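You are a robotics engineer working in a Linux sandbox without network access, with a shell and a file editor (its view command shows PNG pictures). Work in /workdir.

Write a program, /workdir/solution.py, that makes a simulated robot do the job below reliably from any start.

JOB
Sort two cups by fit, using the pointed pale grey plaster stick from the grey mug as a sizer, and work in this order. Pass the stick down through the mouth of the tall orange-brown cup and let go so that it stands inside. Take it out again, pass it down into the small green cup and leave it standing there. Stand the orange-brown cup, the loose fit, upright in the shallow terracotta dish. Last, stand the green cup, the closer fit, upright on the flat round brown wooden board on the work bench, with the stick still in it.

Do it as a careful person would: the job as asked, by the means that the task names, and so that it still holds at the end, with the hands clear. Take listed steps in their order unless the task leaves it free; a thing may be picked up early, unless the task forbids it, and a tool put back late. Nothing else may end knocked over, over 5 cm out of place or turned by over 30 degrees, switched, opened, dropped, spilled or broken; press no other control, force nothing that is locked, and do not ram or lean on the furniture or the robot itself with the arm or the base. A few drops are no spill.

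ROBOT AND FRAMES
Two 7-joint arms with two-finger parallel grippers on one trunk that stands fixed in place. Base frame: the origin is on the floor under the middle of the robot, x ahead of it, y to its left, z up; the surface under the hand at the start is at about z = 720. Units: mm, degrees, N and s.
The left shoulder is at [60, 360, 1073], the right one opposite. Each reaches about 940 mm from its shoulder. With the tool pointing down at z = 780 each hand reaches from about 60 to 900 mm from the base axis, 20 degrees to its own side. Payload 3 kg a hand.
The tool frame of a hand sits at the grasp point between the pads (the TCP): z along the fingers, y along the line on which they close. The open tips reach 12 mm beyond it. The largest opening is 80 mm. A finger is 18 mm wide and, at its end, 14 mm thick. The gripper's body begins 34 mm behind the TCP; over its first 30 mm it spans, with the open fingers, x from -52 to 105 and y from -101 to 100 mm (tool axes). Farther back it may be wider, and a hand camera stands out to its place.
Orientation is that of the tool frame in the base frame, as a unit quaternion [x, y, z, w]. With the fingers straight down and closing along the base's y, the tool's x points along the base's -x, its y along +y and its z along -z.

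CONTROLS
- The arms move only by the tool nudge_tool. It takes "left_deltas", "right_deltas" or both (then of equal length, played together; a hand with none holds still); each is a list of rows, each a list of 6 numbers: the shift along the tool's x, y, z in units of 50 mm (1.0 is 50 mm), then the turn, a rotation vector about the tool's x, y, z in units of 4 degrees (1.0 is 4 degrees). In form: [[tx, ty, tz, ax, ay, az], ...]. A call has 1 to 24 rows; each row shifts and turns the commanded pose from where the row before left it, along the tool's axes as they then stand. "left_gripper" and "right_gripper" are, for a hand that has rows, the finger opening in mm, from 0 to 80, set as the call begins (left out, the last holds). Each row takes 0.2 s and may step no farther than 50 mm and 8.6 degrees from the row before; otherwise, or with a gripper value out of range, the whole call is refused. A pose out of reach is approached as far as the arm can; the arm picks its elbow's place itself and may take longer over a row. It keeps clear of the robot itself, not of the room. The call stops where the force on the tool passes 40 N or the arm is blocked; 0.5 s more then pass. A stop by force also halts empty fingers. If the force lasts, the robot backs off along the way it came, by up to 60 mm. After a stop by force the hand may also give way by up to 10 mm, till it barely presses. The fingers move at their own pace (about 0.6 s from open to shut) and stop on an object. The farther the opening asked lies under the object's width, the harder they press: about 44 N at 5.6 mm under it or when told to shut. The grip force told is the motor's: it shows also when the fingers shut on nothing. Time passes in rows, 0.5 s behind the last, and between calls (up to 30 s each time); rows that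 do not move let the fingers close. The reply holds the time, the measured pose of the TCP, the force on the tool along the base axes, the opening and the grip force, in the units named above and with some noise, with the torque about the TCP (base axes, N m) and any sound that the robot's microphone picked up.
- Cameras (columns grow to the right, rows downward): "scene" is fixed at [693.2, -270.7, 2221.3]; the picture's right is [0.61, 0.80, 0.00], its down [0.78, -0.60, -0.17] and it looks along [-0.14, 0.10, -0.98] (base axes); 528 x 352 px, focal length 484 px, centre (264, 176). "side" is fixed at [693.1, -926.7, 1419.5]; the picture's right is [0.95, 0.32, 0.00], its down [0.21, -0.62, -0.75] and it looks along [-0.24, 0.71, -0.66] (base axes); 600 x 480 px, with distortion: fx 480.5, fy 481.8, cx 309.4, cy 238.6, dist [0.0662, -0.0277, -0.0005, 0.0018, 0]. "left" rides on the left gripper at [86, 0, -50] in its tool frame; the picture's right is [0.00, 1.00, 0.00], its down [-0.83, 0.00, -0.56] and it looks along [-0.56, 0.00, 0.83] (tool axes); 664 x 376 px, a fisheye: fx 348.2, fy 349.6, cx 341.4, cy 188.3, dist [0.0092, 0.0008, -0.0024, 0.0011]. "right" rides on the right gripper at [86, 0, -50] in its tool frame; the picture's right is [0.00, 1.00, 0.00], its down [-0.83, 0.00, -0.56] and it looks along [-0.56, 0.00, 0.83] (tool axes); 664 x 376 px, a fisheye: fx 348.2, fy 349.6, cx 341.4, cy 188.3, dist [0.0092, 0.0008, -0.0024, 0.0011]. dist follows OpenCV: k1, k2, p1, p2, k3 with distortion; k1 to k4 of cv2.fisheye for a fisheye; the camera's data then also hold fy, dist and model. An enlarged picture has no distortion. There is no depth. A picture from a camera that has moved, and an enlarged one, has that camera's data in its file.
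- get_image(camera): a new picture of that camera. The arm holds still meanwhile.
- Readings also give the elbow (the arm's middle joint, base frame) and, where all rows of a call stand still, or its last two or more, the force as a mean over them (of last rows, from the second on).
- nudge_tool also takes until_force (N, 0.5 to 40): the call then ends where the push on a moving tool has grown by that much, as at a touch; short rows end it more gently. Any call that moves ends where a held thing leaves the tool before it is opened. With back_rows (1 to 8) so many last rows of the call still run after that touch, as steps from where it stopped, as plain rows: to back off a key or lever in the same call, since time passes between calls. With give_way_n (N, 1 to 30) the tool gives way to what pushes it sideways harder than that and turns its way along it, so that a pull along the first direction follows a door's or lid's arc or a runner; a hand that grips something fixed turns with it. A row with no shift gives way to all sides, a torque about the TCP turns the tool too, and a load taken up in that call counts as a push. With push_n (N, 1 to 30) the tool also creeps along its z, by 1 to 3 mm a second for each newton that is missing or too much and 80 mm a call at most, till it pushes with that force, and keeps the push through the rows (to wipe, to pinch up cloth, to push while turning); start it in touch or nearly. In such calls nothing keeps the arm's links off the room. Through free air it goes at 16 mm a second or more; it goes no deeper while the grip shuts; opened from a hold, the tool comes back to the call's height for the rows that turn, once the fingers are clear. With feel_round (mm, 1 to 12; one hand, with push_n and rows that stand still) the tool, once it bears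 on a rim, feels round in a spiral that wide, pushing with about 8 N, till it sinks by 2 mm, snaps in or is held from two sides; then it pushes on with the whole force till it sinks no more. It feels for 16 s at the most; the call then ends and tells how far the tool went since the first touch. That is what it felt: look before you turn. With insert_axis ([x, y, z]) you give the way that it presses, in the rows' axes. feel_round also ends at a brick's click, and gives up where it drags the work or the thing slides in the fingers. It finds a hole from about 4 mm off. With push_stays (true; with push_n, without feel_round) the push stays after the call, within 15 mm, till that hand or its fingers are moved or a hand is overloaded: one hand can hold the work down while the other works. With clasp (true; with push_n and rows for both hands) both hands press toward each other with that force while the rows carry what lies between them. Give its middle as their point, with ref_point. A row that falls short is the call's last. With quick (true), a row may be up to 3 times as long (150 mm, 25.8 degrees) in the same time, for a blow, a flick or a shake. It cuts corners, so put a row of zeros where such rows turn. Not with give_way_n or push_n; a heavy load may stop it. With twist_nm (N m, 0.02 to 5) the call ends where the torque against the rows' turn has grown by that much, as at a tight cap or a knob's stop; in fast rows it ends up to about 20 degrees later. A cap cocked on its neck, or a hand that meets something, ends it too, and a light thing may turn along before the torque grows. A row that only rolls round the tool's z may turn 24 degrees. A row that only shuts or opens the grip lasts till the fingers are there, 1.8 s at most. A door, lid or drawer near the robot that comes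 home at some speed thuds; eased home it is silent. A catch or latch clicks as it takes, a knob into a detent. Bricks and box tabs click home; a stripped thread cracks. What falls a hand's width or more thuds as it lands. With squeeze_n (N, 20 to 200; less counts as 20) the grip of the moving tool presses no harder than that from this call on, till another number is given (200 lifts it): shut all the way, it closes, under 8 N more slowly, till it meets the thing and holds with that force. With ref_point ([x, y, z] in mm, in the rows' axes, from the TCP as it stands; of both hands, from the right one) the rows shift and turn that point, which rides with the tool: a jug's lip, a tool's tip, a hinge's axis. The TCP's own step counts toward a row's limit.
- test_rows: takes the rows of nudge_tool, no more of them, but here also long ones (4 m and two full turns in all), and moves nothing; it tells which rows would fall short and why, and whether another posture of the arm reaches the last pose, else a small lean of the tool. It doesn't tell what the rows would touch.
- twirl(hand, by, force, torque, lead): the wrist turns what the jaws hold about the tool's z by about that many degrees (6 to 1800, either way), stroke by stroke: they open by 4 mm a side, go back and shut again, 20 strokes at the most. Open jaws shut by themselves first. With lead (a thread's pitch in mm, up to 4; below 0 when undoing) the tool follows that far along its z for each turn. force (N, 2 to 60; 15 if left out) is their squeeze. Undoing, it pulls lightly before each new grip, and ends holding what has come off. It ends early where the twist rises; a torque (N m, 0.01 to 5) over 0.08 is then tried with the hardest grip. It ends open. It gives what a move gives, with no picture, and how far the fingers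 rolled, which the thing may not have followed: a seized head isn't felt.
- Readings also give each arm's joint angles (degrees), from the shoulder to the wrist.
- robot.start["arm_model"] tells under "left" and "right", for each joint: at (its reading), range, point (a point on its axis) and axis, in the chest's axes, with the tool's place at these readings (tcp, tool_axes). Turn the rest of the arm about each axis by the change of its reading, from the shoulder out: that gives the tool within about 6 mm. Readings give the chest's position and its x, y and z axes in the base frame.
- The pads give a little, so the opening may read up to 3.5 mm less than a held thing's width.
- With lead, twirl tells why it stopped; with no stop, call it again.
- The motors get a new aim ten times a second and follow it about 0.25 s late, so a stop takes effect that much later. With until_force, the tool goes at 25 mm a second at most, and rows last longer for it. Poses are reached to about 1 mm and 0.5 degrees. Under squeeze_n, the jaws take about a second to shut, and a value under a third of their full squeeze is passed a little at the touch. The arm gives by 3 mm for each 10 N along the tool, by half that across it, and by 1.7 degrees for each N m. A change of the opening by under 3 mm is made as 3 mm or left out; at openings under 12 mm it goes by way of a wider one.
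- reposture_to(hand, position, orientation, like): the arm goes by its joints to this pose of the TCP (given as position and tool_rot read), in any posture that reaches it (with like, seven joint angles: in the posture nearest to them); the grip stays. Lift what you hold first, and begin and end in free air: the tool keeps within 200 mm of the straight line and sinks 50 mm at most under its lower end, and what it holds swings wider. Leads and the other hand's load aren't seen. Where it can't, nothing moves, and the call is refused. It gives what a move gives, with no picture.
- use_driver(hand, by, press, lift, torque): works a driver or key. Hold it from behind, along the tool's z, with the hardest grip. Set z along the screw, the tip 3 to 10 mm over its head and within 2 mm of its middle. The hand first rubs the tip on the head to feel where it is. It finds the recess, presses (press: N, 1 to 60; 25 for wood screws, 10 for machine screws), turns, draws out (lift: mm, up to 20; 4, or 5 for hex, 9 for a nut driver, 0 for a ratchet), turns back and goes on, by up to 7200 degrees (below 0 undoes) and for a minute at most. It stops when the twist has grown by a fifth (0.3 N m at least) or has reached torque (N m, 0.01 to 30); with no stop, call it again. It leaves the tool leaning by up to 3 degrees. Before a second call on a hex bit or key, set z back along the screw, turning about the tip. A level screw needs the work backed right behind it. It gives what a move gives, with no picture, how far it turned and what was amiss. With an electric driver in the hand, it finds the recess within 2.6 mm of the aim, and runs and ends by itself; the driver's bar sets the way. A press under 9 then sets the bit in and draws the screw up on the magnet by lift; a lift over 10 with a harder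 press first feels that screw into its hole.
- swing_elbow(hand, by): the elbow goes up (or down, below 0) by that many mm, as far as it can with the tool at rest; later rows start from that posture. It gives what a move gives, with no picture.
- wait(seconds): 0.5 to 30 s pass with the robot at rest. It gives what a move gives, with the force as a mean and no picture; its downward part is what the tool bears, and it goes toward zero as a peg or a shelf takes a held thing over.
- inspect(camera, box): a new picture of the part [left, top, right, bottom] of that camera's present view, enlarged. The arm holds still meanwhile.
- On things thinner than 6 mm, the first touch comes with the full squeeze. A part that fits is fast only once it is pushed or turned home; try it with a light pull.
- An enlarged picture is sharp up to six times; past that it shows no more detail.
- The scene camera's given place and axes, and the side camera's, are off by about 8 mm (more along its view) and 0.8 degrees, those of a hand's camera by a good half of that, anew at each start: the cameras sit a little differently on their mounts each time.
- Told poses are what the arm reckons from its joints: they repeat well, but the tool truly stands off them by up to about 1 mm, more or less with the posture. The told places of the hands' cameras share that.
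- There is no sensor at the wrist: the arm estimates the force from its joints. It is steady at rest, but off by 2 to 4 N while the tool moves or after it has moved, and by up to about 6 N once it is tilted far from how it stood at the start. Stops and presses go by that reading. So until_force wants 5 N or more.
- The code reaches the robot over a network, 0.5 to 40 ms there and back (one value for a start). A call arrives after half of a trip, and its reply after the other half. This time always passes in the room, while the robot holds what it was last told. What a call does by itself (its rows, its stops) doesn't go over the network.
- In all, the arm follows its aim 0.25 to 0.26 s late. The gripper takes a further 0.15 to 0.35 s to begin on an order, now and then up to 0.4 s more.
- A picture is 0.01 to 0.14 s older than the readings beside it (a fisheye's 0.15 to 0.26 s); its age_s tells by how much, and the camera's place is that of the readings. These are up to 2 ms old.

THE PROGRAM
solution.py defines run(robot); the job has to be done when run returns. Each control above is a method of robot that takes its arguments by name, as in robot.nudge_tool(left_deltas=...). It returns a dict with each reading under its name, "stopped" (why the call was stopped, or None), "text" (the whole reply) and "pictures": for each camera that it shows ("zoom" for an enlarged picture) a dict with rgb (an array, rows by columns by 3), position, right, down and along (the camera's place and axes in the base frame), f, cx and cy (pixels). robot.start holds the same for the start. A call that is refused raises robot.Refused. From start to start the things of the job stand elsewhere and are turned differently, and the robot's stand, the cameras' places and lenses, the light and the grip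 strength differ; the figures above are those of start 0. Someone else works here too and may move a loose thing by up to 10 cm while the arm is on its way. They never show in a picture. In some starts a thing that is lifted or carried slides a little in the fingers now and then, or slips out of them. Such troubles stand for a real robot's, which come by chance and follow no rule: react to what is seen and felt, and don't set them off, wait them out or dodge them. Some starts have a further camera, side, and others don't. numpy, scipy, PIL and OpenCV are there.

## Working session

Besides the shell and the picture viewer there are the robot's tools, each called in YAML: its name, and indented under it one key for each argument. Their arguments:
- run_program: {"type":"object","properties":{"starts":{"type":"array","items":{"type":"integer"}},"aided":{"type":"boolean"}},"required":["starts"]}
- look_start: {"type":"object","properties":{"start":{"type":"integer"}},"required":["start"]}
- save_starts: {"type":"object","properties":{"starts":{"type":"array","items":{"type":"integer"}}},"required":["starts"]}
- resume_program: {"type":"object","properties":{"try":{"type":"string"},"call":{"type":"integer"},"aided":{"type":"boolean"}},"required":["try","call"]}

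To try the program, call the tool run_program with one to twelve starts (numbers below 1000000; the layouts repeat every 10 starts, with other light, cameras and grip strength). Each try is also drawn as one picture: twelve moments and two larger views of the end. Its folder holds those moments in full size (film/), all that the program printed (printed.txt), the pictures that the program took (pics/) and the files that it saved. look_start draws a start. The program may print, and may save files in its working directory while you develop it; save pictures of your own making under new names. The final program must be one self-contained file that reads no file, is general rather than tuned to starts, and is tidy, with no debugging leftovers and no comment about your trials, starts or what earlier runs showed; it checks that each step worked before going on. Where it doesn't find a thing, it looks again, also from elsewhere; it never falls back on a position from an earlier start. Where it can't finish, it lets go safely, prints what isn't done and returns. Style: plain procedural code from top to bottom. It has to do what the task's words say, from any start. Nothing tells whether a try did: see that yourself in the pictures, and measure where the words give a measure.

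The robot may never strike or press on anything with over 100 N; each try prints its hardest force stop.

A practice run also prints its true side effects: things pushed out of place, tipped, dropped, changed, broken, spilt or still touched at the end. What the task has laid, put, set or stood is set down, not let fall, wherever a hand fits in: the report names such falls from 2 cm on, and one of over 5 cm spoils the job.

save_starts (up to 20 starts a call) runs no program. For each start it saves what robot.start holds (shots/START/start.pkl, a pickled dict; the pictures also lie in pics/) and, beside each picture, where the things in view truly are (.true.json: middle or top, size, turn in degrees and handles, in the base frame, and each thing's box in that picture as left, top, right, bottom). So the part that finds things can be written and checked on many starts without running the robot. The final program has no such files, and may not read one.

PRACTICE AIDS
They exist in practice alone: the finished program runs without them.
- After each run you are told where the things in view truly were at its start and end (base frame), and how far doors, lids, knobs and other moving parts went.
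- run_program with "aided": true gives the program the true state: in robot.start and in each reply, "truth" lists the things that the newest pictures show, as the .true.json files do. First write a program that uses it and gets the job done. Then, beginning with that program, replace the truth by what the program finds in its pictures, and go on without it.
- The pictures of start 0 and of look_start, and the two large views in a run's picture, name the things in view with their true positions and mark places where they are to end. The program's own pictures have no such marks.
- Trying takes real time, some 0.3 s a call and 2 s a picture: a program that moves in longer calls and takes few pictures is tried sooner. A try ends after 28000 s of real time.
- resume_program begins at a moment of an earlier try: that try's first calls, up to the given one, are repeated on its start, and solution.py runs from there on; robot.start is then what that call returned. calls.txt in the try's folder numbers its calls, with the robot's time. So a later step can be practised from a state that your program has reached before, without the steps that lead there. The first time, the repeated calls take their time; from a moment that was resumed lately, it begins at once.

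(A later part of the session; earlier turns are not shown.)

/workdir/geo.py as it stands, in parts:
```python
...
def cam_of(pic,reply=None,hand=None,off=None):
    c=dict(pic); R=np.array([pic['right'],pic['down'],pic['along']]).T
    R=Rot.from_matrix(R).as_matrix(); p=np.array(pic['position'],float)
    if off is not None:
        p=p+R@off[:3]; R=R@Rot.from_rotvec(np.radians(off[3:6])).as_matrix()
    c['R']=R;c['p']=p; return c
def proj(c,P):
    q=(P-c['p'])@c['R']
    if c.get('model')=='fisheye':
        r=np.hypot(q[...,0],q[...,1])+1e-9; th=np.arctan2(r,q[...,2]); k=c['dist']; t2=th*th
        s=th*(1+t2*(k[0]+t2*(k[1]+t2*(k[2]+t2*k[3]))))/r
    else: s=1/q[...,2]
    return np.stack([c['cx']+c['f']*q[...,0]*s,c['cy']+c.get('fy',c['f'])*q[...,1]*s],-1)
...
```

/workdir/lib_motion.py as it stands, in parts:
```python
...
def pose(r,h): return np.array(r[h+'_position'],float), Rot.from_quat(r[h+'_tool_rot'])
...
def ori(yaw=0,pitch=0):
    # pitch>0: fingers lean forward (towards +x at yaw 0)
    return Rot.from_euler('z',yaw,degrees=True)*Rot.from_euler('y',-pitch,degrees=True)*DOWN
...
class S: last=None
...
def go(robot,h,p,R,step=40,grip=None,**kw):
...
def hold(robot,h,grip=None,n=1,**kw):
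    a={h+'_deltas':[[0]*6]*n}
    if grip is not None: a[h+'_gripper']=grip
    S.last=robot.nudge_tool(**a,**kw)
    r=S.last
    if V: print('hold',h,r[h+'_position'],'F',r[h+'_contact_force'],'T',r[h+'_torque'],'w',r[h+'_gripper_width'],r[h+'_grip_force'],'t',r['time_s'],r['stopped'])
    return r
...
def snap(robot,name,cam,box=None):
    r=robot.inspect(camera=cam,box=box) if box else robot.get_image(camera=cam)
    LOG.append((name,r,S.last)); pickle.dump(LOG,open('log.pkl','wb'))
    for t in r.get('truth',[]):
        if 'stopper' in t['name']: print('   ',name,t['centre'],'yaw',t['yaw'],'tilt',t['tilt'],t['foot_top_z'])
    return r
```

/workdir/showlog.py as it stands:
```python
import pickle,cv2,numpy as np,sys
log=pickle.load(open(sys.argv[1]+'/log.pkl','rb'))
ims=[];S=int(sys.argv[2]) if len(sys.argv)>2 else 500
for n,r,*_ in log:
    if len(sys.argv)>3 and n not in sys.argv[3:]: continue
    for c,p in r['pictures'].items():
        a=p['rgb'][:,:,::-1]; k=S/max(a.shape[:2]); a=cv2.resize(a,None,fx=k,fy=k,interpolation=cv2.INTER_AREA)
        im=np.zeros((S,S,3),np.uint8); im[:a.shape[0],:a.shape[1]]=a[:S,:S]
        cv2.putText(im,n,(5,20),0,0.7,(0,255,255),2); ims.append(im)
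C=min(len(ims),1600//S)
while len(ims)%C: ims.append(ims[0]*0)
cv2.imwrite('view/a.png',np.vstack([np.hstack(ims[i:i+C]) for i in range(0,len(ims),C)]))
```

resume_program:
  try: "005_start11"
  call: 39
  aided: true

```text
start 11: the program ran to its end; ended at 59 s after 21 calls; force stops 0; side effects: none; picture: runs/010_start11/film.png
truly, at the start (base frame, mm): plaster stopper middle [580.0, -50.0, 782.0], turned -90.0 degrees; brown bisque cup middle [513.0, -188.0, 769.0], turned -178.0 degrees; green cup middle [596.0, 62.0, 751.0], turned -171.0 degrees; terracotta dish middle [557.0, -526.0, 740.0], turned -126.0 degrees; round bat middle [657.0, 201.0, 724.0], turned -89.0 degrees; water pail middle [828.0, 358.0, 907.0], turned -90.0 degrees; grey mug middle [599.0, -50.0, 749.0], turned 0.0 degrees
truly, at the end (base frame, mm): plaster stopper middle [527.0, -188.0, 782.0], turned -81.0 degrees; brown bisque cup middle [513.0, -188.0, 769.0], turned -178.0 degrees; green cup middle [596.0, 62.0, 751.0], turned -171.0 degrees; terracotta dish middle [557.0, -526.0, 740.0], turned -126.0 degrees; round bat middle [657.0, 201.0, 724.0], turned -89.0 degrees; grey mug middle [599.0, -50.0, 749.0], turned 0.0 degrees; wooden rib middle [773.0, -149.0, 723.0], turned -78.0 degrees; rubber kidney rib middle [779.0, -282.0, 723.0], turned -110.0 degrees; throwing sponge middle [780.0, -40.0, 732.0]; water pail middle [828.0, 358.0, 907.0], turned -90.0 degrees; wooden modeling stick middle [745.0, -440.0, 724.0], turned -85.0 degrees
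go right [ 513.3 -197.6  880. ] -> [ 513.3 -197.6  879.9] ang 0.0 F [0.7, 1.5, 0.6] w 80.0 0.1 t 43.1 []
    a [512.0, -174.0, 782.0] yaw -90.0 tilt 16 [723.0, 840.0]
go right [ 513 -188  880] -> [ 512.5 -188.3  880. ] ang 0.36 F [0.5, 0.6, -0.2] w 80.0 0.0 t 43.9 []
go right [ 513.  -188.   831.5] -> [ 513.3 -187.   831.5] ang 0.26 F [1.0, 0.7, -0.6] w 80.0 0.0 t 45.4 []
go right [ 513.  -188.   831.5] -> [ 512.7 -187.9  831.7] ang 0.41 F [0.8, 0.7, -0.5] w 80.0 0.0 t 46.1 []
hold right [512.7, -187.8, 831.7] F [0.7, 0.7, -0.5] T [0.0, 0.01, 0.22] w 65.1 0.1 t 47.4 None
    w65 [512.0, -174.0, 782.0] yaw -90.0 tilt 16 [723.0, 840.0]
hold right [512.7, -187.8, 831.7] F [0.8, 0.8, -0.4] T [-0.04, 0.04, 0.23] w 49.9 0.0 t 48.6 None
    w50 [513.0, -178.0, 783.0] yaw -90.0 tilt 12 [724.0, 841.0]
hold right [512.7, -187.8, 831.7] F [0.8, 0.6, -0.8] T [0.0, 0.02, 0.21] w 40.2 0.1 t 49.8 None
    w40 [513.0, -195.0, 783.0] yaw -89.0 tilt 5 [725.0, 841.0]
hold right [512.7, -187.8, 831.7] F [0.6, 1.0, -0.5] T [-0.05, -0.01, 0.21] w 30.8 0.1 t 51.1 None
    w31 [513.0, -184.0, 783.0] yaw -88.0 tilt 6 [726.0, 841.0]
go right [ 513 -188  815] -> [ 512.7 -188.   815.1] ang 0.34 F [0.0, 1.5, 0.3] w 30.8 0.0 t 53.5 []
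    down [526.0, -184.0, 782.0] yaw -86.0 tilt 15 [722.0, 842.0]
hold right [512.4, -188.0, 815.3] F [-1.1, 1.1, 1.1] T [0.09, -0.15, 0.06] w 0.0 24.1 t 55.1 None
    shut [530.0, -188.0, 783.0] yaw -84.0 tilt 18 [724.0, 841.0]
go right [ 513 -188  825] -> [ 514.2 -189.   824.5] ang 0.41 F [0.1, 1.4, -1.3] w 0.0 24.5 t 56.4 []
    l1 [527.0, -188.0, 782.0] yaw -81.0 tilt 17 [723.0, 840.0]
go right [ 513 -188  930] -> [ 512.6 -187.9  930.4] ang 0.34 F [0.6, 0.6, 0.7] w 0.0 23.8 t 59.2 []
    l2 [527.0, -188.0, 782.0] yaw -81.0 tilt 17 [723.0, 840.0]
```

resume_program:
  try: "006_start11"
  call: 45
  aided: true

```text
start 11: the program ran to its end; ended at 69 s after 21 calls; force stops 0; side effects: none; picture: runs/011_start11/film.png
truly, at the start (base frame, mm): plaster stopper middle [580.0, -50.0, 782.0], turned -90.0 degrees; brown bisque cup middle [513.0, -188.0, 769.0], turned -178.0 degrees; green cup middle [596.0, 62.0, 751.0], turned -171.0 degrees; terracotta dish middle [557.0, -526.0, 740.0], turned -126.0 degrees; round bat middle [657.0, 201.0, 724.0], turned -89.0 degrees; water pail middle [828.0, 358.0, 907.0], turned -90.0 degrees; grey mug middle [599.0, -50.0, 749.0], turned 0.0 degrees
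truly, at the end (base frame, mm): plaster stopper middle [501.0, -192.0, 778.0], turned -117.0 degrees; brown bisque cup middle [513.0, -188.0, 769.0], turned -178.0 degrees; green cup middle [596.0, 62.0, 751.0], turned -171.0 degrees; terracotta dish middle [557.0, -526.0, 740.0], turned -126.0 degrees; round bat middle [657.0, 201.0, 724.0], turned -89.0 degrees; grey mug middle [599.0, -50.0, 749.0], turned 0.0 degrees; wooden rib middle [773.0, -149.0, 723.0], turned -78.0 degrees; rubber kidney rib middle [779.0, -282.0, 723.0], turned -110.0 degrees; throwing sponge middle [780.0, -40.0, 732.0]; water pail middle [828.0, 358.0, 907.0], turned -90.0 degrees; wooden modeling stick middle [745.0, -440.0, 724.0], turned -85.0 degrees
go right [ 511.1 -168.3  880. ] -> [ 510.8 -168.6  879.9] ang 0.0 F [0.9, 0.1, 1.2] w 79.6 0.1 t 50.7 []
    a [508.0, -186.0, 777.0] yaw -116.0 tilt 32 [717.0, 837.0]
go right [ 513 -188  880] -> [ 513.3 -187.6  879.9] ang 0.32 F [0.1, 1.3, -0.9] w 79.6 0.0 t 53.7 []
go right [ 513.  -188.   831.5] -> [ 512.6 -188.4  831.7] ang 0.31 F [0.7, 0.1, 0.4] w 79.6 0.0 t 55.4 []
go right [ 513.  -188.   831.5] -> [ 513.2 -187.5  831.2] ang 0.42 F [1.0, 0.8, -0.1] w 79.6 0.1 t 56.1 []
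hold right [513.8, -187.9, 831.5] F [0.7, 1.1, -0.1] T [-0.03, 0.07, 0.0] w 64.7 0.1 t 57.5 None
    w65 [508.0, -187.0, 777.0] yaw -115.0 tilt 31 [717.0, 837.0]
hold right [513.8, -187.9, 831.6] F [0.6, 1.0, 0.0] T [-0.02, 0.07, 0.0] w 49.5 0.1 t 58.8 None
    w50 [508.0, -190.0, 779.0] yaw -113.0 tilt 26 [718.0, 840.0]
hold right [513.9, -187.9, 831.6] F [0.6, 1.0, -0.1] T [-0.02, 0.08, -0.01] w 39.8 0.1 t 60.0 None
    w40 [509.0, -193.0, 780.0] yaw -112.0 tilt 23 [719.0, 841.0]
hold right [513.9, -187.9, 831.6] F [0.6, 0.8, -0.1] T [0.0, 0.06, 0.01] w 30.8 0.0 t 61.4 None
    w31 [509.0, -195.0, 781.0] yaw -111.0 tilt 21 [720.0, 841.0]
go right [ 513 -188  815] -> [ 512.6 -187.7  815.4] ang 0.37 F [1.8, 0.8, -0.5] w 30.8 0.9 t 63.7 []
    down [500.0, -193.0, 778.0] yaw -114.0 tilt 28 [718.0, 839.0]
hold right [512.6, -188.1, 815.2] F [2.9, 0.7, -0.2] T [0.11, 0.08, 0.0] w 0.0 24.4 t 65.1 None
    shut [499.0, -197.0, 780.0] yaw -118.0 tilt 26 [720.0, 839.0]
go right [ 513 -188  825] -> [ 512.6 -187.9  824.7] ang 0.13 F [0.8, 0.2, -0.6] w 0.0 23.8 t 66.5 []
    l1 [501.0, -192.0, 778.0] yaw -117.0 tilt 29 [718.0, 838.0]
go right [ 513 -188  930] -> [ 512.7 -188.1  929.7] ang 0.13 F [1.1, 1.9, -1.1] w 0.0 24.1 t 69.2 []
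    l2 [501.0, -192.0, 778.0] yaw -117.0 tilt 29 [718.0, 838.0]
```

```bash
cd /workdir; python3 showlog.py runs/010_start11 260 a w50 w40 w31 down shut; cp view/a.png view/b.png; python3 showlog.py runs/011_start11 260 a w50 w40 w31 down shut; python3 -c "
import cv2,numpy as np
cv2.imwrite('view/a.png',np.vstack([cv2.imread('view/b.png'),cv2.imread('view/a.png')]))"
```

```text
(no output)
```

View /workdir/view/a.png

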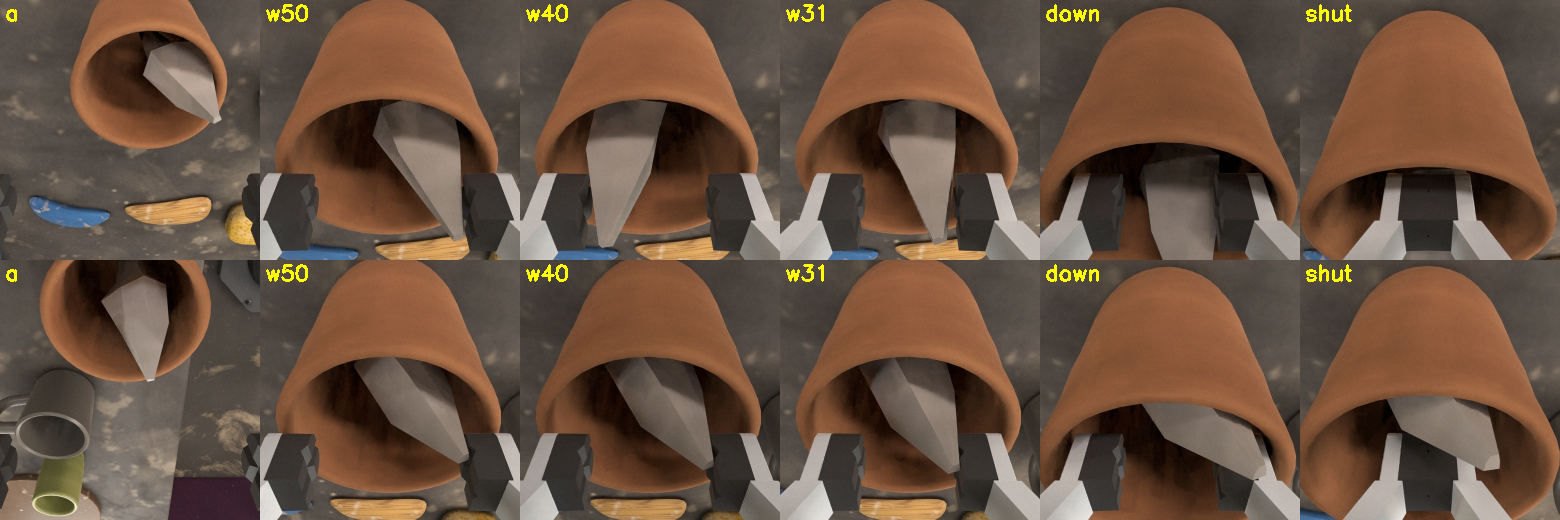

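```bash
cd /workdir; cat lib_motion.py > solution.py; cat >> solution.py <<'E'
def run(robot):
    S.last=robot.start
    p,R=pose(S.last,'right')
    go(robot,'right',[p[0],p[1],880],R,grip=40)
    r=snap(robot,'a','right',[201,96,481,376])
    t=[t for t in r['truth'] if 'stopper' in t['name']][0]
    az=np.radians(102 if t['tilt']>25 else 90); tl=np.radians(t['tilt'])
    a=np.array([np.cos(az)*np.sin(tl),np.sin(az)*np.sin(tl),np.cos(tl)])
    foot=np.array(t['centre'])-56*a
    s=(819.5-foot[2])/a[2]; g=foot+s*a; print('foot',foot,'s',s,g)
    R=ori(np.degrees(az))
    go(robot,'right',[g[0],g[1],880],R)
    go(robot,'right',g+[0,0,12],R,step=10);go(robot,'right',g+[0,0,12],R)
    hold(robot,'right',0,n=3,squeeze_n=20)
    snap(robot,'shut','right',[201,96,481,376])
    end=0 if t['tilt']<25 else 14
    for ang in np.linspace(t['tilt'],end,4)[1:]:
        tl=np.radians(ang); a=np.array([np.cos(az)*np.sin(tl),np.sin(az)*np.sin(tl),np.cos(tl)])
        go(robot,'right',foot+s*a+[0,0,12],R,step=3)
    snap(robot,'up','right',[201,96,481,376])
    if end:
        g=foot+s*a+[0,0,12]
        for d in (8,16,22):
            go(robot,'right',g-d*np.array([np.cos(az),np.sin(az),0]),R,step=3)
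            snap(robot,'lev','right',[201,96,481,376])
        go(robot,'right',[513,-188,g[2]],R,step=3)
        snap(robot,'back','right',[201,96,481,376])
    hold(robot,'right',22,n=4)
    snap(robot,'open','right',[201,96,481,376])
    r=hold(robot,'right',32,n=4)
    r=snap(robot,'open','right',[201,96,481,376])
    t=[t for t in r['truth'] if 'stopper' in t['name']][0]
    if t['tilt']<2:
        x,y,_=t['centre']
        for tips in (812,817,822):
            go(robot,'right',[x,y,tips+12],R,step=5)
            hold(robot,'right',0,n=3,squeeze_n=20)
            go(robot,'right',[x,y,tips+16],R,step=2); hold(robot,'right',n=12)
            snap(robot,'lift','right',[201,96,481,376])
            go(robot,'right',[x,y,tips+12],R,step=2); hold(robot,'right',30,n=4)
E
```

```text
(no output)
```

resume_program:
  try: "005_start11"
  call: 39
  aided: true

```text
start 11: the program ran to its end; ended at 88 s after 36 calls; force stops 0; side effects: none; picture: runs/012_start11/film.png
truly, at the start (base frame, mm): plaster stopper middle [580.0, -50.0, 782.0], turned -90.0 degrees; brown bisque cup middle [513.0, -188.0, 769.0], turned -178.0 degrees; green cup middle [596.0, 62.0, 751.0], turned -171.0 degrees; terracotta dish middle [557.0, -526.0, 740.0], turned -126.0 degrees; round bat middle [657.0, 201.0, 724.0], turned -89.0 degrees; water pail middle [828.0, 358.0, 907.0], turned -90.0 degrees; grey mug middle [599.0, -50.0, 749.0], turned 0.0 degrees
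truly, at the end (base frame, mm): plaster stopper middle [502.0, -201.0, 781.0], turned -106.0 degrees; brown bisque cup middle [508.0, -190.0, 769.0], turned -178.0 degrees; green cup middle [596.0, 62.0, 751.0], turned -171.0 degrees; terracotta dish middle [557.0, -526.0, 740.0], turned -126.0 degrees; round bat middle [657.0, 201.0, 724.0], turned -89.0 degrees; grey mug middle [599.0, -50.0, 749.0], turned 0.0 degrees; wooden rib middle [773.0, -149.0, 723.0], turned -78.0 degrees; rubber kidney rib middle [779.0, -282.0, 723.0], turned -110.0 degrees; throwing sponge middle [780.0, -40.0, 732.0]; wooden modeling stick middle [745.0, -440.0, 724.0], turned -85.0 degrees; water pail middle [828.0, 358.0, 907.0], turned -90.0 degrees
2.  -189.4  835.2] -> [ 512.1 -189.7  835.6] ang 0.47 F [0.0, 1.0, 6.8] w 13.7 18.3 t 54.5 []
    up [512.0, -190.0, 783.0] yaw -91.0 tilt 1 [727.0, 839.0]
hold right [512.2, -189.9, 835.8] F [0.3, 1.4, 0.1] T [-0.1, 0.06, -0.04] w 21.8 0.0 t 56.4 None
    open [512.0, -190.0, 783.0] yaw -91.0 tilt 0 [727.0, 839.0]
hold right [512.2, -189.9, 835.8] F [0.5, 1.2, 0.2] T [-0.08, 0.08, -0.06] w 32.0 0.0 t 58.0 None
    open [512.0, -190.0, 783.0] yaw -91.0 tilt 0 [727.0, 839.0]
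go right [ 512. -190.  824.] -> [ 511.9 -189.6  828.9] ang 0.74 F [-2.8, -2.2, 21.4] w 32.4 2.1 t 59.3 []
hold right [511.1, -189.3, 829.1] F [-2.5, -0.4, 20.0] T [-0.14, 0.35, 0.02] w 18.7 18.2 t 61.2 None
go right [ 512. -190.  828.] -> [ 511.  -189.3  829.3] ang 0.32 F [-4.9, 1.1, 23.2] w 18.7 17.1 t 61.9 []
hold right [511.0, -189.3, 829.3] F [-4.9, 0.9, 23.4] T [-0.21, 0.63, -0.02] w 18.3 18.3 t 64.8 None
    lift [513.0, -190.0, 783.0] yaw -90.0 tilt 3 [726.0, 840.0]
go right [ 512. -190.  824.] -> [ 516.7 -189.2  828.3] ang 1.28 F [1.3, 0.7, 30.2] w 18.7 18.9 t 66.0 []
hold right [517.1, -189.2, 829.9] F [1.4, 0.8, -0.3] T [-0.09, 0.03, -0.01] w 30.0 0.1 t 68.5 None
go right [ 512. -190.  829.] -> [ 508.6 -192.2  814.5] ang 0.34 F [3.1, 2.3, 1.5] w 29.6 0.2 t 69.4 []
hold right [508.4, -191.4, 814.3] F [3.1, 1.7, 2.1] T [-0.13, 0.12, 0.1] w 28.1 17.6 t 70.7 None
go right [ 512. -190.  833.] -> [ 510.9 -190.7  832.6] ang 0.16 F [0.6, 1.0, -1.4] w 27.3 18.9 t 73.2 []
hold right [511.0, -190.7, 832.7] F [0.5, 1.1, -1.2] T [0.05, 0.09, -0.06] w 27.3 18.3 t 76.2 None
    lift [513.0, -195.0, 803.0] yaw -109.0 tilt 8 [744.0, 862.0]
go right [ 512. -190.  829.] -> [ 512.3 -190.4  829.6] ang 0.16 F [0.4, 0.7, -0.7] w 27.3 18.6 t 77.1 []
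hold right [512.6, -190.2, 829.7] F [1.6, 1.1, 0.5] T [-0.13, -0.01, -0.06] w 30.4 0.0 t 78.5 None
go right [ 512. -190.  834.] -> [ 511.5 -190.2  832.5] ang 0.16 F [0.6, 1.1, -1.0] w 30.4 0.0 t 79.2 []
hold right [511.7, -190.0, 833.6] F [1.4, 1.3, -0.4] T [-0.05, -0.01, 0.02] w 0.4 0.0 t 81.3 None
go right [ 512. -190.  838.] -> [ 511.8 -190.1  837.8] ang 0.11 F [1.5, 1.1, -0.3] w 0.4 0.0 t 82.4 []
hold right [511.7, -190.1, 837.7] F [1.5, 1.1, -0.2] T [0.02, 0.1, -0.09] w 0.4 0.0 t 85.3 None
    lift [502.0, -201.0, 781.0] yaw -106.0 tilt 19 [721.0, 842.0]
go right [ 512. -190.  834.] -> [ 511.7 -190.1  833.5] ang 0.16 F [1.5, 1.0, 0.2] w 0.4 0.2 t 86.3 []
hold right [511.7, -190.1, 833.6] F [1.6, 1.1, 0.0] T [-0.09, 0.05, 0.05] w 30.4 0.0 t 88.1 None
```

resume_program:
  try: "006_start11"
  call: 45
  aided: true

```text
start 11: the program ran to its end; ended at 70 s after 23 calls; force stops 0; side effects: none; picture: runs/013_start11/film.png
truly, at the start (base frame, mm): plaster stopper middle [580.0, -50.0, 782.0], turned -90.0 degrees; brown bisque cup middle [513.0, -188.0, 769.0], turned -178.0 degrees; green cup middle [596.0, 62.0, 751.0], turned -171.0 degrees; terracotta dish middle [557.0, -526.0, 740.0], turned -126.0 degrees; round bat middle [657.0, 201.0, 724.0], turned -89.0 degrees; water pail middle [828.0, 358.0, 907.0], turned -90.0 degrees; grey mug middle [599.0, -50.0, 749.0], turned 0.0 degrees
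truly, at the end (base frame, mm): plaster stopper middle [510.0, -189.0, 777.0], turned -115.0 degrees; brown bisque cup middle [514.0, -191.0, 769.0], turned -178.0 degrees; green cup middle [596.0, 62.0, 751.0], turned -171.0 degrees; terracotta dish middle [557.0, -526.0, 740.0], turned -126.0 degrees; round bat middle [657.0, 201.0, 724.0], turned -89.0 degrees; grey mug middle [599.0, -50.0, 749.0], turned 0.0 degrees; wooden rib middle [773.0, -149.0, 723.0], turned -78.0 degrees; rubber kidney rib middle [779.0, -282.0, 723.0], turned -110.0 degrees; throwing sponge middle [780.0, -40.0, 732.0]; wooden modeling stick middle [745.0, -440.0, 724.0], turned -85.0 degrees; water pail middle [828.0, 358.0, 907.0], turned -90.0 degrees
go right [ 511.1 -168.3  880. ] -> [ 510.6 -168.2  880.4] ang 0.14 F [1.0, 0.2, 1.3] w 40.2 0.2 t 50.7 []
    a [508.0, -186.0, 777.0] yaw -116.0 tilt 32 [717.0, 837.0]
foot [ 514.16987897 -215.02699839  729.50930662] s 106.11508214288914 [ 502.47850015 -160.02338556  819.5       ]
go right [ 502.5 -160.   880. ] -> [ 502.7 -160.1  880. ] ang 0.34 F [0.6, -0.8, 0.6] w 40.2 0.0 t 51.7 []
go right [ 502.5 -160.   831.5] -> [ 503.  -160.1  831.3] ang 0.43 F [0.2, 1.7, 0.9] w 40.2 0.0 t 53.2 []
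go right [ 502.5 -160.   831.5] -> [ 502.8 -160.2  831.8] ang 0.24 F [-0.5, 1.2, 0.0] w 40.2 0.1 t 53.9 []
hold right [503.1, -159.7, 833.9] F [-1.2, 2.1, 5.1] T [-0.11, -0.13, 0.05] w 5.1 18.8 t 56.5 None
    shut [509.0, -186.0, 777.0] yaw -116.0 tilt 32 [717.0, 837.0]
STOP stopped in row 4 (right hand): the held thing left the tool; the commanded pose is now the
go right [ 504.5 -169.5  836.9] -> [ 504.6 -168.3  837.3] ang 0.31 F [0.3, 1.1, -0.1] w 0.0 0.1 t 58.1 []
go right [ 506.6 -179.5  841.2] -> [ 506.7 -179.8  841. ] ang 0.31 F [0.4, 1.2, 0.2] w 0.0 0.1 t 59.6 []
go right [ 508.8 -189.9  844.5] -> [ 509.1 -189.8  845.2] ang 0.41 F [1.4, 1.3, -0.1] w 0.0 0.0 t 61.0 []
    up [510.0, -189.0, 777.0] yaw -115.0 tilt 32 [717.0, 837.0]
go right [ 510.5 -197.7  844.5] -> [ 510.1 -197.6  844.3] ang 0.43 F [1.6, 2.4, -0.3] w 0.0 0.1 t 62.1 []
    lev [510.0, -189.0, 777.0] yaw -115.0 tilt 32 [717.0, 837.0]
go right [ 512.2 -205.6  844.5] -> [ 511.7 -205.3  844.4] ang 0.33 F [2.0, 0.7, -0.1] w 0.0 0.1 t 63.3 []
    lev [510.0, -189.0, 777.0] yaw -115.0 tilt 32 [717.0, 837.0]
go right [ 513.4 -211.4  844.5] -> [ 513.4 -211.8  844.3] ang 0.24 F [1.0, 1.5, -0.3] w 0.0 0.0 t 64.5 []
    lev [510.0, -189.0, 777.0] yaw -115.0 tilt 32 [717.0, 837.0]
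go right [ 513.  -188.   844.5] -> [ 513.5 -188.   844.5] ang 0.24 F [0.1, 0.2, -0.3] w 0.0 0.0 t 66.6 []
    back [510.0, -189.0, 777.0] yaw -115.0 tilt 32 [717.0, 837.0]
hold right [513.4, -188.1, 844.5] F [0.2, 0.3, -0.1] T [0.03, -0.14, 0.07] w 21.8 0.1 t 68.4 None
    open [510.0, -189.0, 777.0] yaw -115.0 tilt 32 [717.0, 837.0]
hold right [513.4, -188.1, 844.5] F [-0.1, 0.3, -0.1] T [0.05, -0.16, 0.05] w 32.0 0.0 t 70.4 None
    open [510.0, -189.0, 777.0] yaw -115.0 tilt 32 [717.0, 837.0]
```

```bash
cd /workdir; head -14 runs/012_start11/printed.txt
```

```text
go right [ 513.3 -197.6  880. ] -> [ 513.3 -197.6  879.9] ang 0.0 F [0.5, 1.6, 0.5] w 40.2 0.1 t 42.9 []
    a [512.0, -174.0, 782.0] yaw -90.0 tilt 16 [723.0, 840.0]
foot [ 512.         -189.43569193  728.16934503] s 95.01122884481008 [ 512.         -163.24704803  819.5       ]
go right [ 512.  -163.2  880. ] -> [ 511.4 -163.3  880.4] ang 0.47 F [0.6, -0.3, -0.8] w 40.2 0.0 t 46.1 []
go right [ 512.  -163.2  831.5] -> [ 511.8 -163.3  831. ] ang 0.36 F [0.9, 1.9, -0.1] w 40.2 0.0 t 47.6 []
go right [ 512.  -163.2  831.5] -> [ 512.2 -162.3  832.1] ang 0.26 F [1.0, 1.3, -0.9] w 40.2 0.0 t 48.3 []
hold right [512.4, -163.2, 832.6] F [1.4, 0.7, -0.1] T [0.02, 0.08, -0.09] w 14.4 17.8 t 50.4 None
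    shut [512.0, -174.0, 782.0] yaw -90.0 tilt 16 [723.0, 840.0]
go right [ 512.  -171.8  833.5] -> [ 512.8 -171.7  834.3] ang 0.26 F [0.7, 1.5, 3.0] w 14.0 16.7 t 51.6 []
go right [ 512.  -180.6  834.8] -> [ 511.6 -180.6  835.4] ang 0.26 F [0.8, 1.3, 5.3] w 14.0 18.2 t 53.3 []
go right [ 512.  -189.4  835.2] -> [ 512.1 -189.7  835.6] ang 0.47 F [0.0, 1.0, 6.8] w 13.7 18.3 t 54.5 []
    up [512.0, -190.0, 783.0] yaw -91.0 tilt 1 [727.0, 839.0]
hold right [512.2, -189.9, 835.8] F [0.3, 1.4, 0.1] T [-0.1, 0.06, -0.04] w 21.8 0.0 t 56.4 None
    open [512.0, -190.0, 783.0] yaw -91.0 tilt 0 [727.0, 839.0]
```

```bash
cd /workdir; cat > colours.py <<'E'
import pickle,json,glob,numpy as np,cv2
from geo import *
def feats(rgb):
    L=np.log(cv2.GaussianBlur(rgb.astype(np.float32),(0,0),1.0)+8)
    S=L[:260:4,100:-100:4].reshape(-1,3); grey=S[np.ptp(S,axis=1)<0.35]; m=np.median(grey,0)
    L=L-m
    return np.stack([L.mean(-1),L[...,0]-L[...,2],L[...,1]-L[...,0]],-1),np.exp(m)-8
out={}
for n in range(20):
    s=pickle.load(open(f'shots/{n}/start.pkl','rb')); th={}
    for f in glob.glob(f'shots/{n}/pics/*.true.json'):
        for t in json.load(open(f))['things']: th[t['name']]=np.array(t['centre'])
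    st=th['plaster stopper']; th['sponge']=st+[200,10,-40]; th['rib']=st+[193,-99,-57]; th['lump']=st+[320,151,-25]; th['table']=st+[100,-200,-62]; th['stickhead']=st+[0,0,22]
    for cam in ('left','right'):
        p=s['pictures'][cam]; F,m=feats(p['rgb']); c=cam_of(p)
        if cam=='right': print(n,np.round(m),end=' ')
        for k,r,dz in (('brown bisque cup',27,10),('green cup',16,5),('terracotta dish',75,0),('round bat',75,4),('sponge',15,0),('rib',10,0),('lump',15,0),('stickhead',5,0),('table',70,0)):
            if k not in th: continue
            a=np.random.rand(300)*6.28; q=np.sqrt(np.random.rand(300))*r
            uv=proj(c,th[k]+np.c_[q*np.cos(a),q*np.sin(a),np.full(300,dz)]); ok=(uv[:,0]>0)&(uv[:,0]<663)&(uv[:,1]>0)&(uv[:,1]<260)
            if ok.sum()>150: out.setdefault(k,[]).append(F[uv[ok,1].astype(int),uv[ok,0].astype(int)])
print()
for k,v in out.items():
    A=np.vstack(v); M=np.array([np.median(x,0) for x in v])
    print(f'{k:18s}',len(v),' | '.join(f"{nm} "+str(np.round(np.percentile(A[:,i],[2,10,50,90,98]),2))+f" med {M[:,i].min():.2f}..{M[:,i].max():.2f}" for i,nm in enumerate(('l','r-b','g-r'))))
E
python3 colours.py
```

```text
0 [91. 79. 69.] 1 [87. 81. 73.] 2 [89. 83. 80.] 3 [95. 86. 74.] 4 [76. 69. 60.] 5 [75. 70. 65.] 6 [82. 76. 66.] 7 [80. 72. 66.] 8 [82. 72. 62.] 9 [108. 101.  95.] 10 [86. 80. 73.] 11 [86. 78. 71.] 12 [79. 72. 63.] 13 [95. 89. 78.] 14 [95. 85. 77.] 15 [76. 67. 57.] 16 [80. 72. 66.] 17 [92. 84. 76.] 18 [82. 73. 64.] 19 [89. 80. 71.] 
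brown bisque cup   36 l [-1.23 -0.81 -0.22  0.31  0.41] med -0.68..0.33 | r-b [0.48 0.55 0.69 0.87 1.02] med 0.43..0.83 | g-r [-0.54 -0.45 -0.36 -0.28 -0.25] med -0.43..-0.18
round bat          28 l [-0.01  0.05  0.14  0.42  0.63] med 0.05..0.65 | r-b [0.04 0.15 0.29 0.34 0.35] med 0.02..0.34 | g-r [-0.18 -0.17 -0.15 -0.09 -0.04] med -0.17..-0.04
sponge             35 l [0.35 0.45 0.53 0.66 0.72] med 0.36..0.72 | r-b [0.41 0.53 0.78 0.87 0.9 ] med 0.42..0.86 | g-r [-0.16 -0.16 -0.14 -0.04  0.11] med -0.16..0.12
rib                36 l [0.38 0.42 0.52 0.58 0.61] med 0.39..0.60 | r-b [0.26 0.45 0.58 0.63 0.65] med 0.22..0.62 | g-r [-0.2  -0.19 -0.18 -0.14  0.1 ] med -0.19..0.11
stickhead          38 l [0.26 0.41 0.6  0.8  0.95] med 0.01..0.91 | r-b [-0.16 -0.09 -0.04  0.    0.02] med -0.16..0.02 | g-r [-0.01  0.    0.02  0.05  0.08] med -0.00..0.08
table              40 l [-0.33 -0.08  0.06  0.23  0.37] med -0.08..0.30 | r-b [-0.06 -0.04 -0.01  0.56  0.73] med -0.04..0.58 | g-r [-0.38 -0.29  0.    0.02  0.03] med -0.30..0.02
green cup          34 l [-0.79 -0.56  0.05  0.39  0.5 ] med -0.58..0.37 | r-b [0.1  0.22 0.37 0.49 0.57] med 0.09..0.52 | g-r [0.02 0.04 0.06 0.07 0.09] med 0.03..0.07
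terracotta dish    26 l [0.06 0.17 0.32 0.46 0.54] med 0.17..0.52 | r-b [0.56 0.59 0.63 0.67 0.7 ] med 0.59..0.65 | g-r [-0.35 -0.33 -0.31 -0.29 -0.27] med -0.32..-0.29
lump               13 l [0.48 0.58 0.73 0.88 0.92] med 0.50..0.90 | r-b [0.05 0.11 0.14 0.17 0.19] med 0.12..0.16 | g-r [-0.04 -0.04 -0.02 -0.    0.05] med -0.03..-0.00
```

```bash
cd /workdir; ls -la; cat lib_motion.py; cat geo.py; cat ba.py
```

```text
total 60
drwxr-xr-x  7 agent agent 4096 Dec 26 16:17 .
drwxr-xr-x 22 root  root  4096 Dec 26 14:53 ..
-rw-r--r--  1 agent agent 2397 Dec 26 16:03 ba.py
-rw-r--r--  1 agent agent 1701 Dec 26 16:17 colours.py
-rw-r--r--  1 agent agent 1315 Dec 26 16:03 geo.py
-rw-r--r--  1 agent agent 2058 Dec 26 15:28 lib_motion.py
-rw-r--r--  1 agent agent  586 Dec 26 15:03 mont.py
drwxr-xr-x  2 agent agent 4096 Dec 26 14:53 pics
drwxr-xr-x 14 agent agent 4096 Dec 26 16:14 runs
drwxr-xr-x 22 agent agent 4096 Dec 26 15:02 shots
-rw-r--r--  1 agent agent  680 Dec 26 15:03 show_truth.py
-rw-r--r--  1 agent agent  665 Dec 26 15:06 showlog.py
-rw-r--r--  1 agent agent 3966 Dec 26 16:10 solution.py
drwxr-xr-x  3 agent agent 4096 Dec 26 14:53 start0
drwxr-xr-x  2 agent agent 4096 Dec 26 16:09 view
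import numpy as np, pickle
from scipy.spatial.transform import Rotation as Rot
def pose(r,h): return np.array(r[h+'_position'],float), Rot.from_quat(r[h+'_tool_rot'])
DOWN=Rot.from_quat([0,1,0,0])
def ori(yaw=0,pitch=0):
    # pitch>0: fingers lean forward (towards +x at yaw 0)
    return Rot.from_euler('z',yaw,degrees=True)*Rot.from_euler('y',-pitch,degrees=True)*DOWN
def rows(p0,R0,p1,R1,step=40,turn=7):
    rv=(R0.inv()*R1).as_rotvec()
    n=int(max(1,np.ceil(np.linalg.norm(p1-p0)/step),np.ceil(np.degrees(np.linalg.norm(rv))/turn)))
    out=[]
    for i in range(n):
        Ri=R0*Rot.from_rotvec(rv*i/n)
        out.append([float(v) for v in np.r_[Ri.inv().apply((p1-p0)/n)/50,np.degrees(rv/n)/4]])
    return out
class S: last=None
V=True
def go(robot,h,p,R,step=40,grip=None,**kw):
    p0,R0=pose(S.last,h)
    rs=rows(p0,R0,np.array(p,float),R,step)
    for i in range(0,len(rs),24):
        a={h+'_deltas':rs[i:i+24]}
        if grip is not None: a[h+'_gripper']=grip
        S.last=robot.nudge_tool(**a,**kw)
        if S.last['stopped']: print('STOP',S.last['stopped'][:90]); break
    q,Q=pose(S.last,h)
    if V: print('go',h,np.round(p,1),'->',q,'ang',round(np.degrees((Q.inv()*R).magnitude()),2),'F',S.last[h+'_contact_force'],'w',S.last[h+'_gripper_width'],S.last[h+'_grip_force'],'t',S.last['time_s'],list(S.last['pictures']))
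    return S.last
def hold(robot,h,grip=None,n=1,**kw):
    a={h+'_deltas':[[0]*6]*n}
    if grip is not None: a[h+'_gripper']=grip
    S.last=robot.nudge_tool(**a,**kw)
    r=S.last
    if V: print('hold',h,r[h+'_position'],'F',r[h+'_contact_force'],'T',r[h+'_torque'],'w',r[h+'_gripper_width'],r[h+'_grip_force'],'t',r['time_s'],r['stopped'])
    return r
LOG=[]
def snap(robot,name,cam,box=None):
    r=robot.inspect(camera=cam,box=box) if box else robot.get_image(camera=cam)
    LOG.append((name,r,S.last)); pickle.dump(LOG,open('log.pkl','wb'))
    for t in r.get('truth',[]):
        if 'stopper' in t['name']: print('   ',name,t['centre'],'yaw',t['yaw'],'tilt',t['tilt'],t['foot_top_z'])
    return r
import numpy as np, cv2
from scipy.spatial.transform import Rotation as Rot
def cam_of(pic,reply=None,hand=None,off=None):
    c=dict(pic); R=np.array([pic['right'],pic['down'],pic['along']]).T
    R=Rot.from_matrix(R).as_matrix(); p=np.array(pic['position'],float)
    if off is not None:
        p=p+R@off[:3]; R=R@Rot.from_rotvec(np.radians(off[3:6])).as_matrix()
    c['R']=R;c['p']=p; return c
def proj(c,P):
    q=(P-c['p'])@c['R']
    if c.get('model')=='fisheye':
        r=np.hypot(q[...,0],q[...,1])+1e-9; th=np.arctan2(r,q[...,2]); k=c['dist']; t2=th*th
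        s=th*(1+t2*(k[0]+t2*(k[1]+t2*(k[2]+t2*k[3]))))/r
    else: s=1/q[...,2]
    return np.stack([c['cx']+c['f']*q[...,0]*s,c['cy']+c.get('fy',c['f'])*q[...,1]*s],-1)
def ray(c,uv):
    uv=np.asarray(uv,float)
    x=(uv[...,0]-c['cx'])/c['f']; y=(uv[...,1]-c['cy'])/c.get('fy',c['f'])
    if c.get('model')=='fisheye':
        d=np.hypot(x,y)+1e-12; th=d.copy(); k=c['dist']
        for _ in range(6):
            t2=th*th; th=d/(1+t2*(k[0]+t2*(k[1]+t2*(k[2]+t2*k[3]))))
        v=np.stack([np.sin(th)*x/d,np.sin(th)*y/d,np.cos(th)],-1)
    else:
        v=np.stack([x,y,np.ones_like(x)],-1); v/=np.linalg.norm(v,axis=-1,keepdims=True)
    return v@c['R'].T
def onplane(c,uv,z):
    d=ray(c,uv); return c['p']+d*((z-c['p'][2])/d[...,2])[...,None]
import pickle,sys,numpy as np,cv2
from geo import *
from scipy.optimize import least_squares
def ba(pics,xr=(470,850),yr=(-650,50),verbose=True):
    off=np.zeros(6); Z=720.
    xs=np.arange(*xr,0.5); ys=np.arange(*yr,0.5)
    for it in range(2):
        G=np.stack([*np.meshgrid(xs,ys,indexing='ij'),np.full((len(xs),len(ys)),Z)],-1)
        tops=[]
        for p in pics:
            c=cam_of(p,off=off); uv=proj(c,G).astype(np.float32)
            im=cv2.remap(p['rgb'].astype(np.float32),uv[...,0],uv[...,1],cv2.INTER_LINEAR)
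            d=G-c['p']; ok=(uv[...,0]>2)&(uv[...,0]<660)&(uv[...,1]>2)&(uv[...,1]<260)&(np.linalg.norm(d,axis=-1)<1.6*(c['p'][2]-Z))
            ok&=(im.max(-1)-im.min(-1))<0.33*im.max(-1)
            g=np.log(im.mean(-1)+5); g=cv2.GaussianBlur(g,(0,0),1.5)-cv2.GaussianBlur(g,(0,0),12)
            tops.append((g,ok,c))
        M=[];H=40;Sr=30 if it==0 else 8
        for a in range(len(pics)):
            for b in range(a):
                for i in range(H+Sr,len(xs)-H-Sr,60):
                    for j in range(H+Sr,len(ys)-H-Sr,60):
                        if not(tops[a][1][i-H:i+H,j-H:j+H].all() and tops[b][1][i-H-Sr:i+H+Sr,j-H-Sr:j+H+Sr].all()): continue
                        r=cv2.matchTemplate(tops[b][0][i-H-Sr:i+H+Sr,j-H-Sr:j+H+Sr],tops[a][0][i-H:i+H,j-H:j+H],cv2.TM_CCOEFF_NORMED)
                        u,v=np.unravel_index(r.argmax(),r.shape)
                        if r[u,v]<0.85 or min(u,v)==0 or max(u,v)==2*Sr: continue
                        du=0.5*(r[u-1,v]-r[u+1,v])/(r[u-1,v]-2*r[u,v]+r[u+1,v]); dv=0.5*(r[u,v-1]-r[u,v+1])/(r[u,v-1]-2*r[u,v]+r[u,v+1])
                        P=G[i,j]; Q=P+np.array([u+du-Sr,v+dv-Sr,0])*0.5
                        M.append((a,b,*proj(tops[a][2],P),*proj(tops[b][2],Q)))
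        M=np.array(M)
        def res(x):
            A=np.zeros((len(M),3));B=A.copy()
            for k,p in enumerate(pics):
                c=cam_of(p,off=x[:6]); m=M[:,0]==k; A[m]=onplane(c,M[m,2:4],x[6]); m=M[:,1]==k; B[m]=onplane(c,M[m,4:6],x[6])
            return (A-B)[:,:2].ravel()
        s=least_squares(res,np.r_[off,Z],loss='soft_l1',f_scale=0.5); off=s.x[:6]; Z=s.x[6]
        if verbose: print(len(M),np.round(s.x,2),'med',np.median(abs(s.fun)).round(2))
    return off,Z
if __name__=='__main__':
    log=pickle.load(open(sys.argv[1]+'/log.pkl','rb'))
    ba([r['pictures']['right'] for n,r,_ in log if n[0]=='v'])
```

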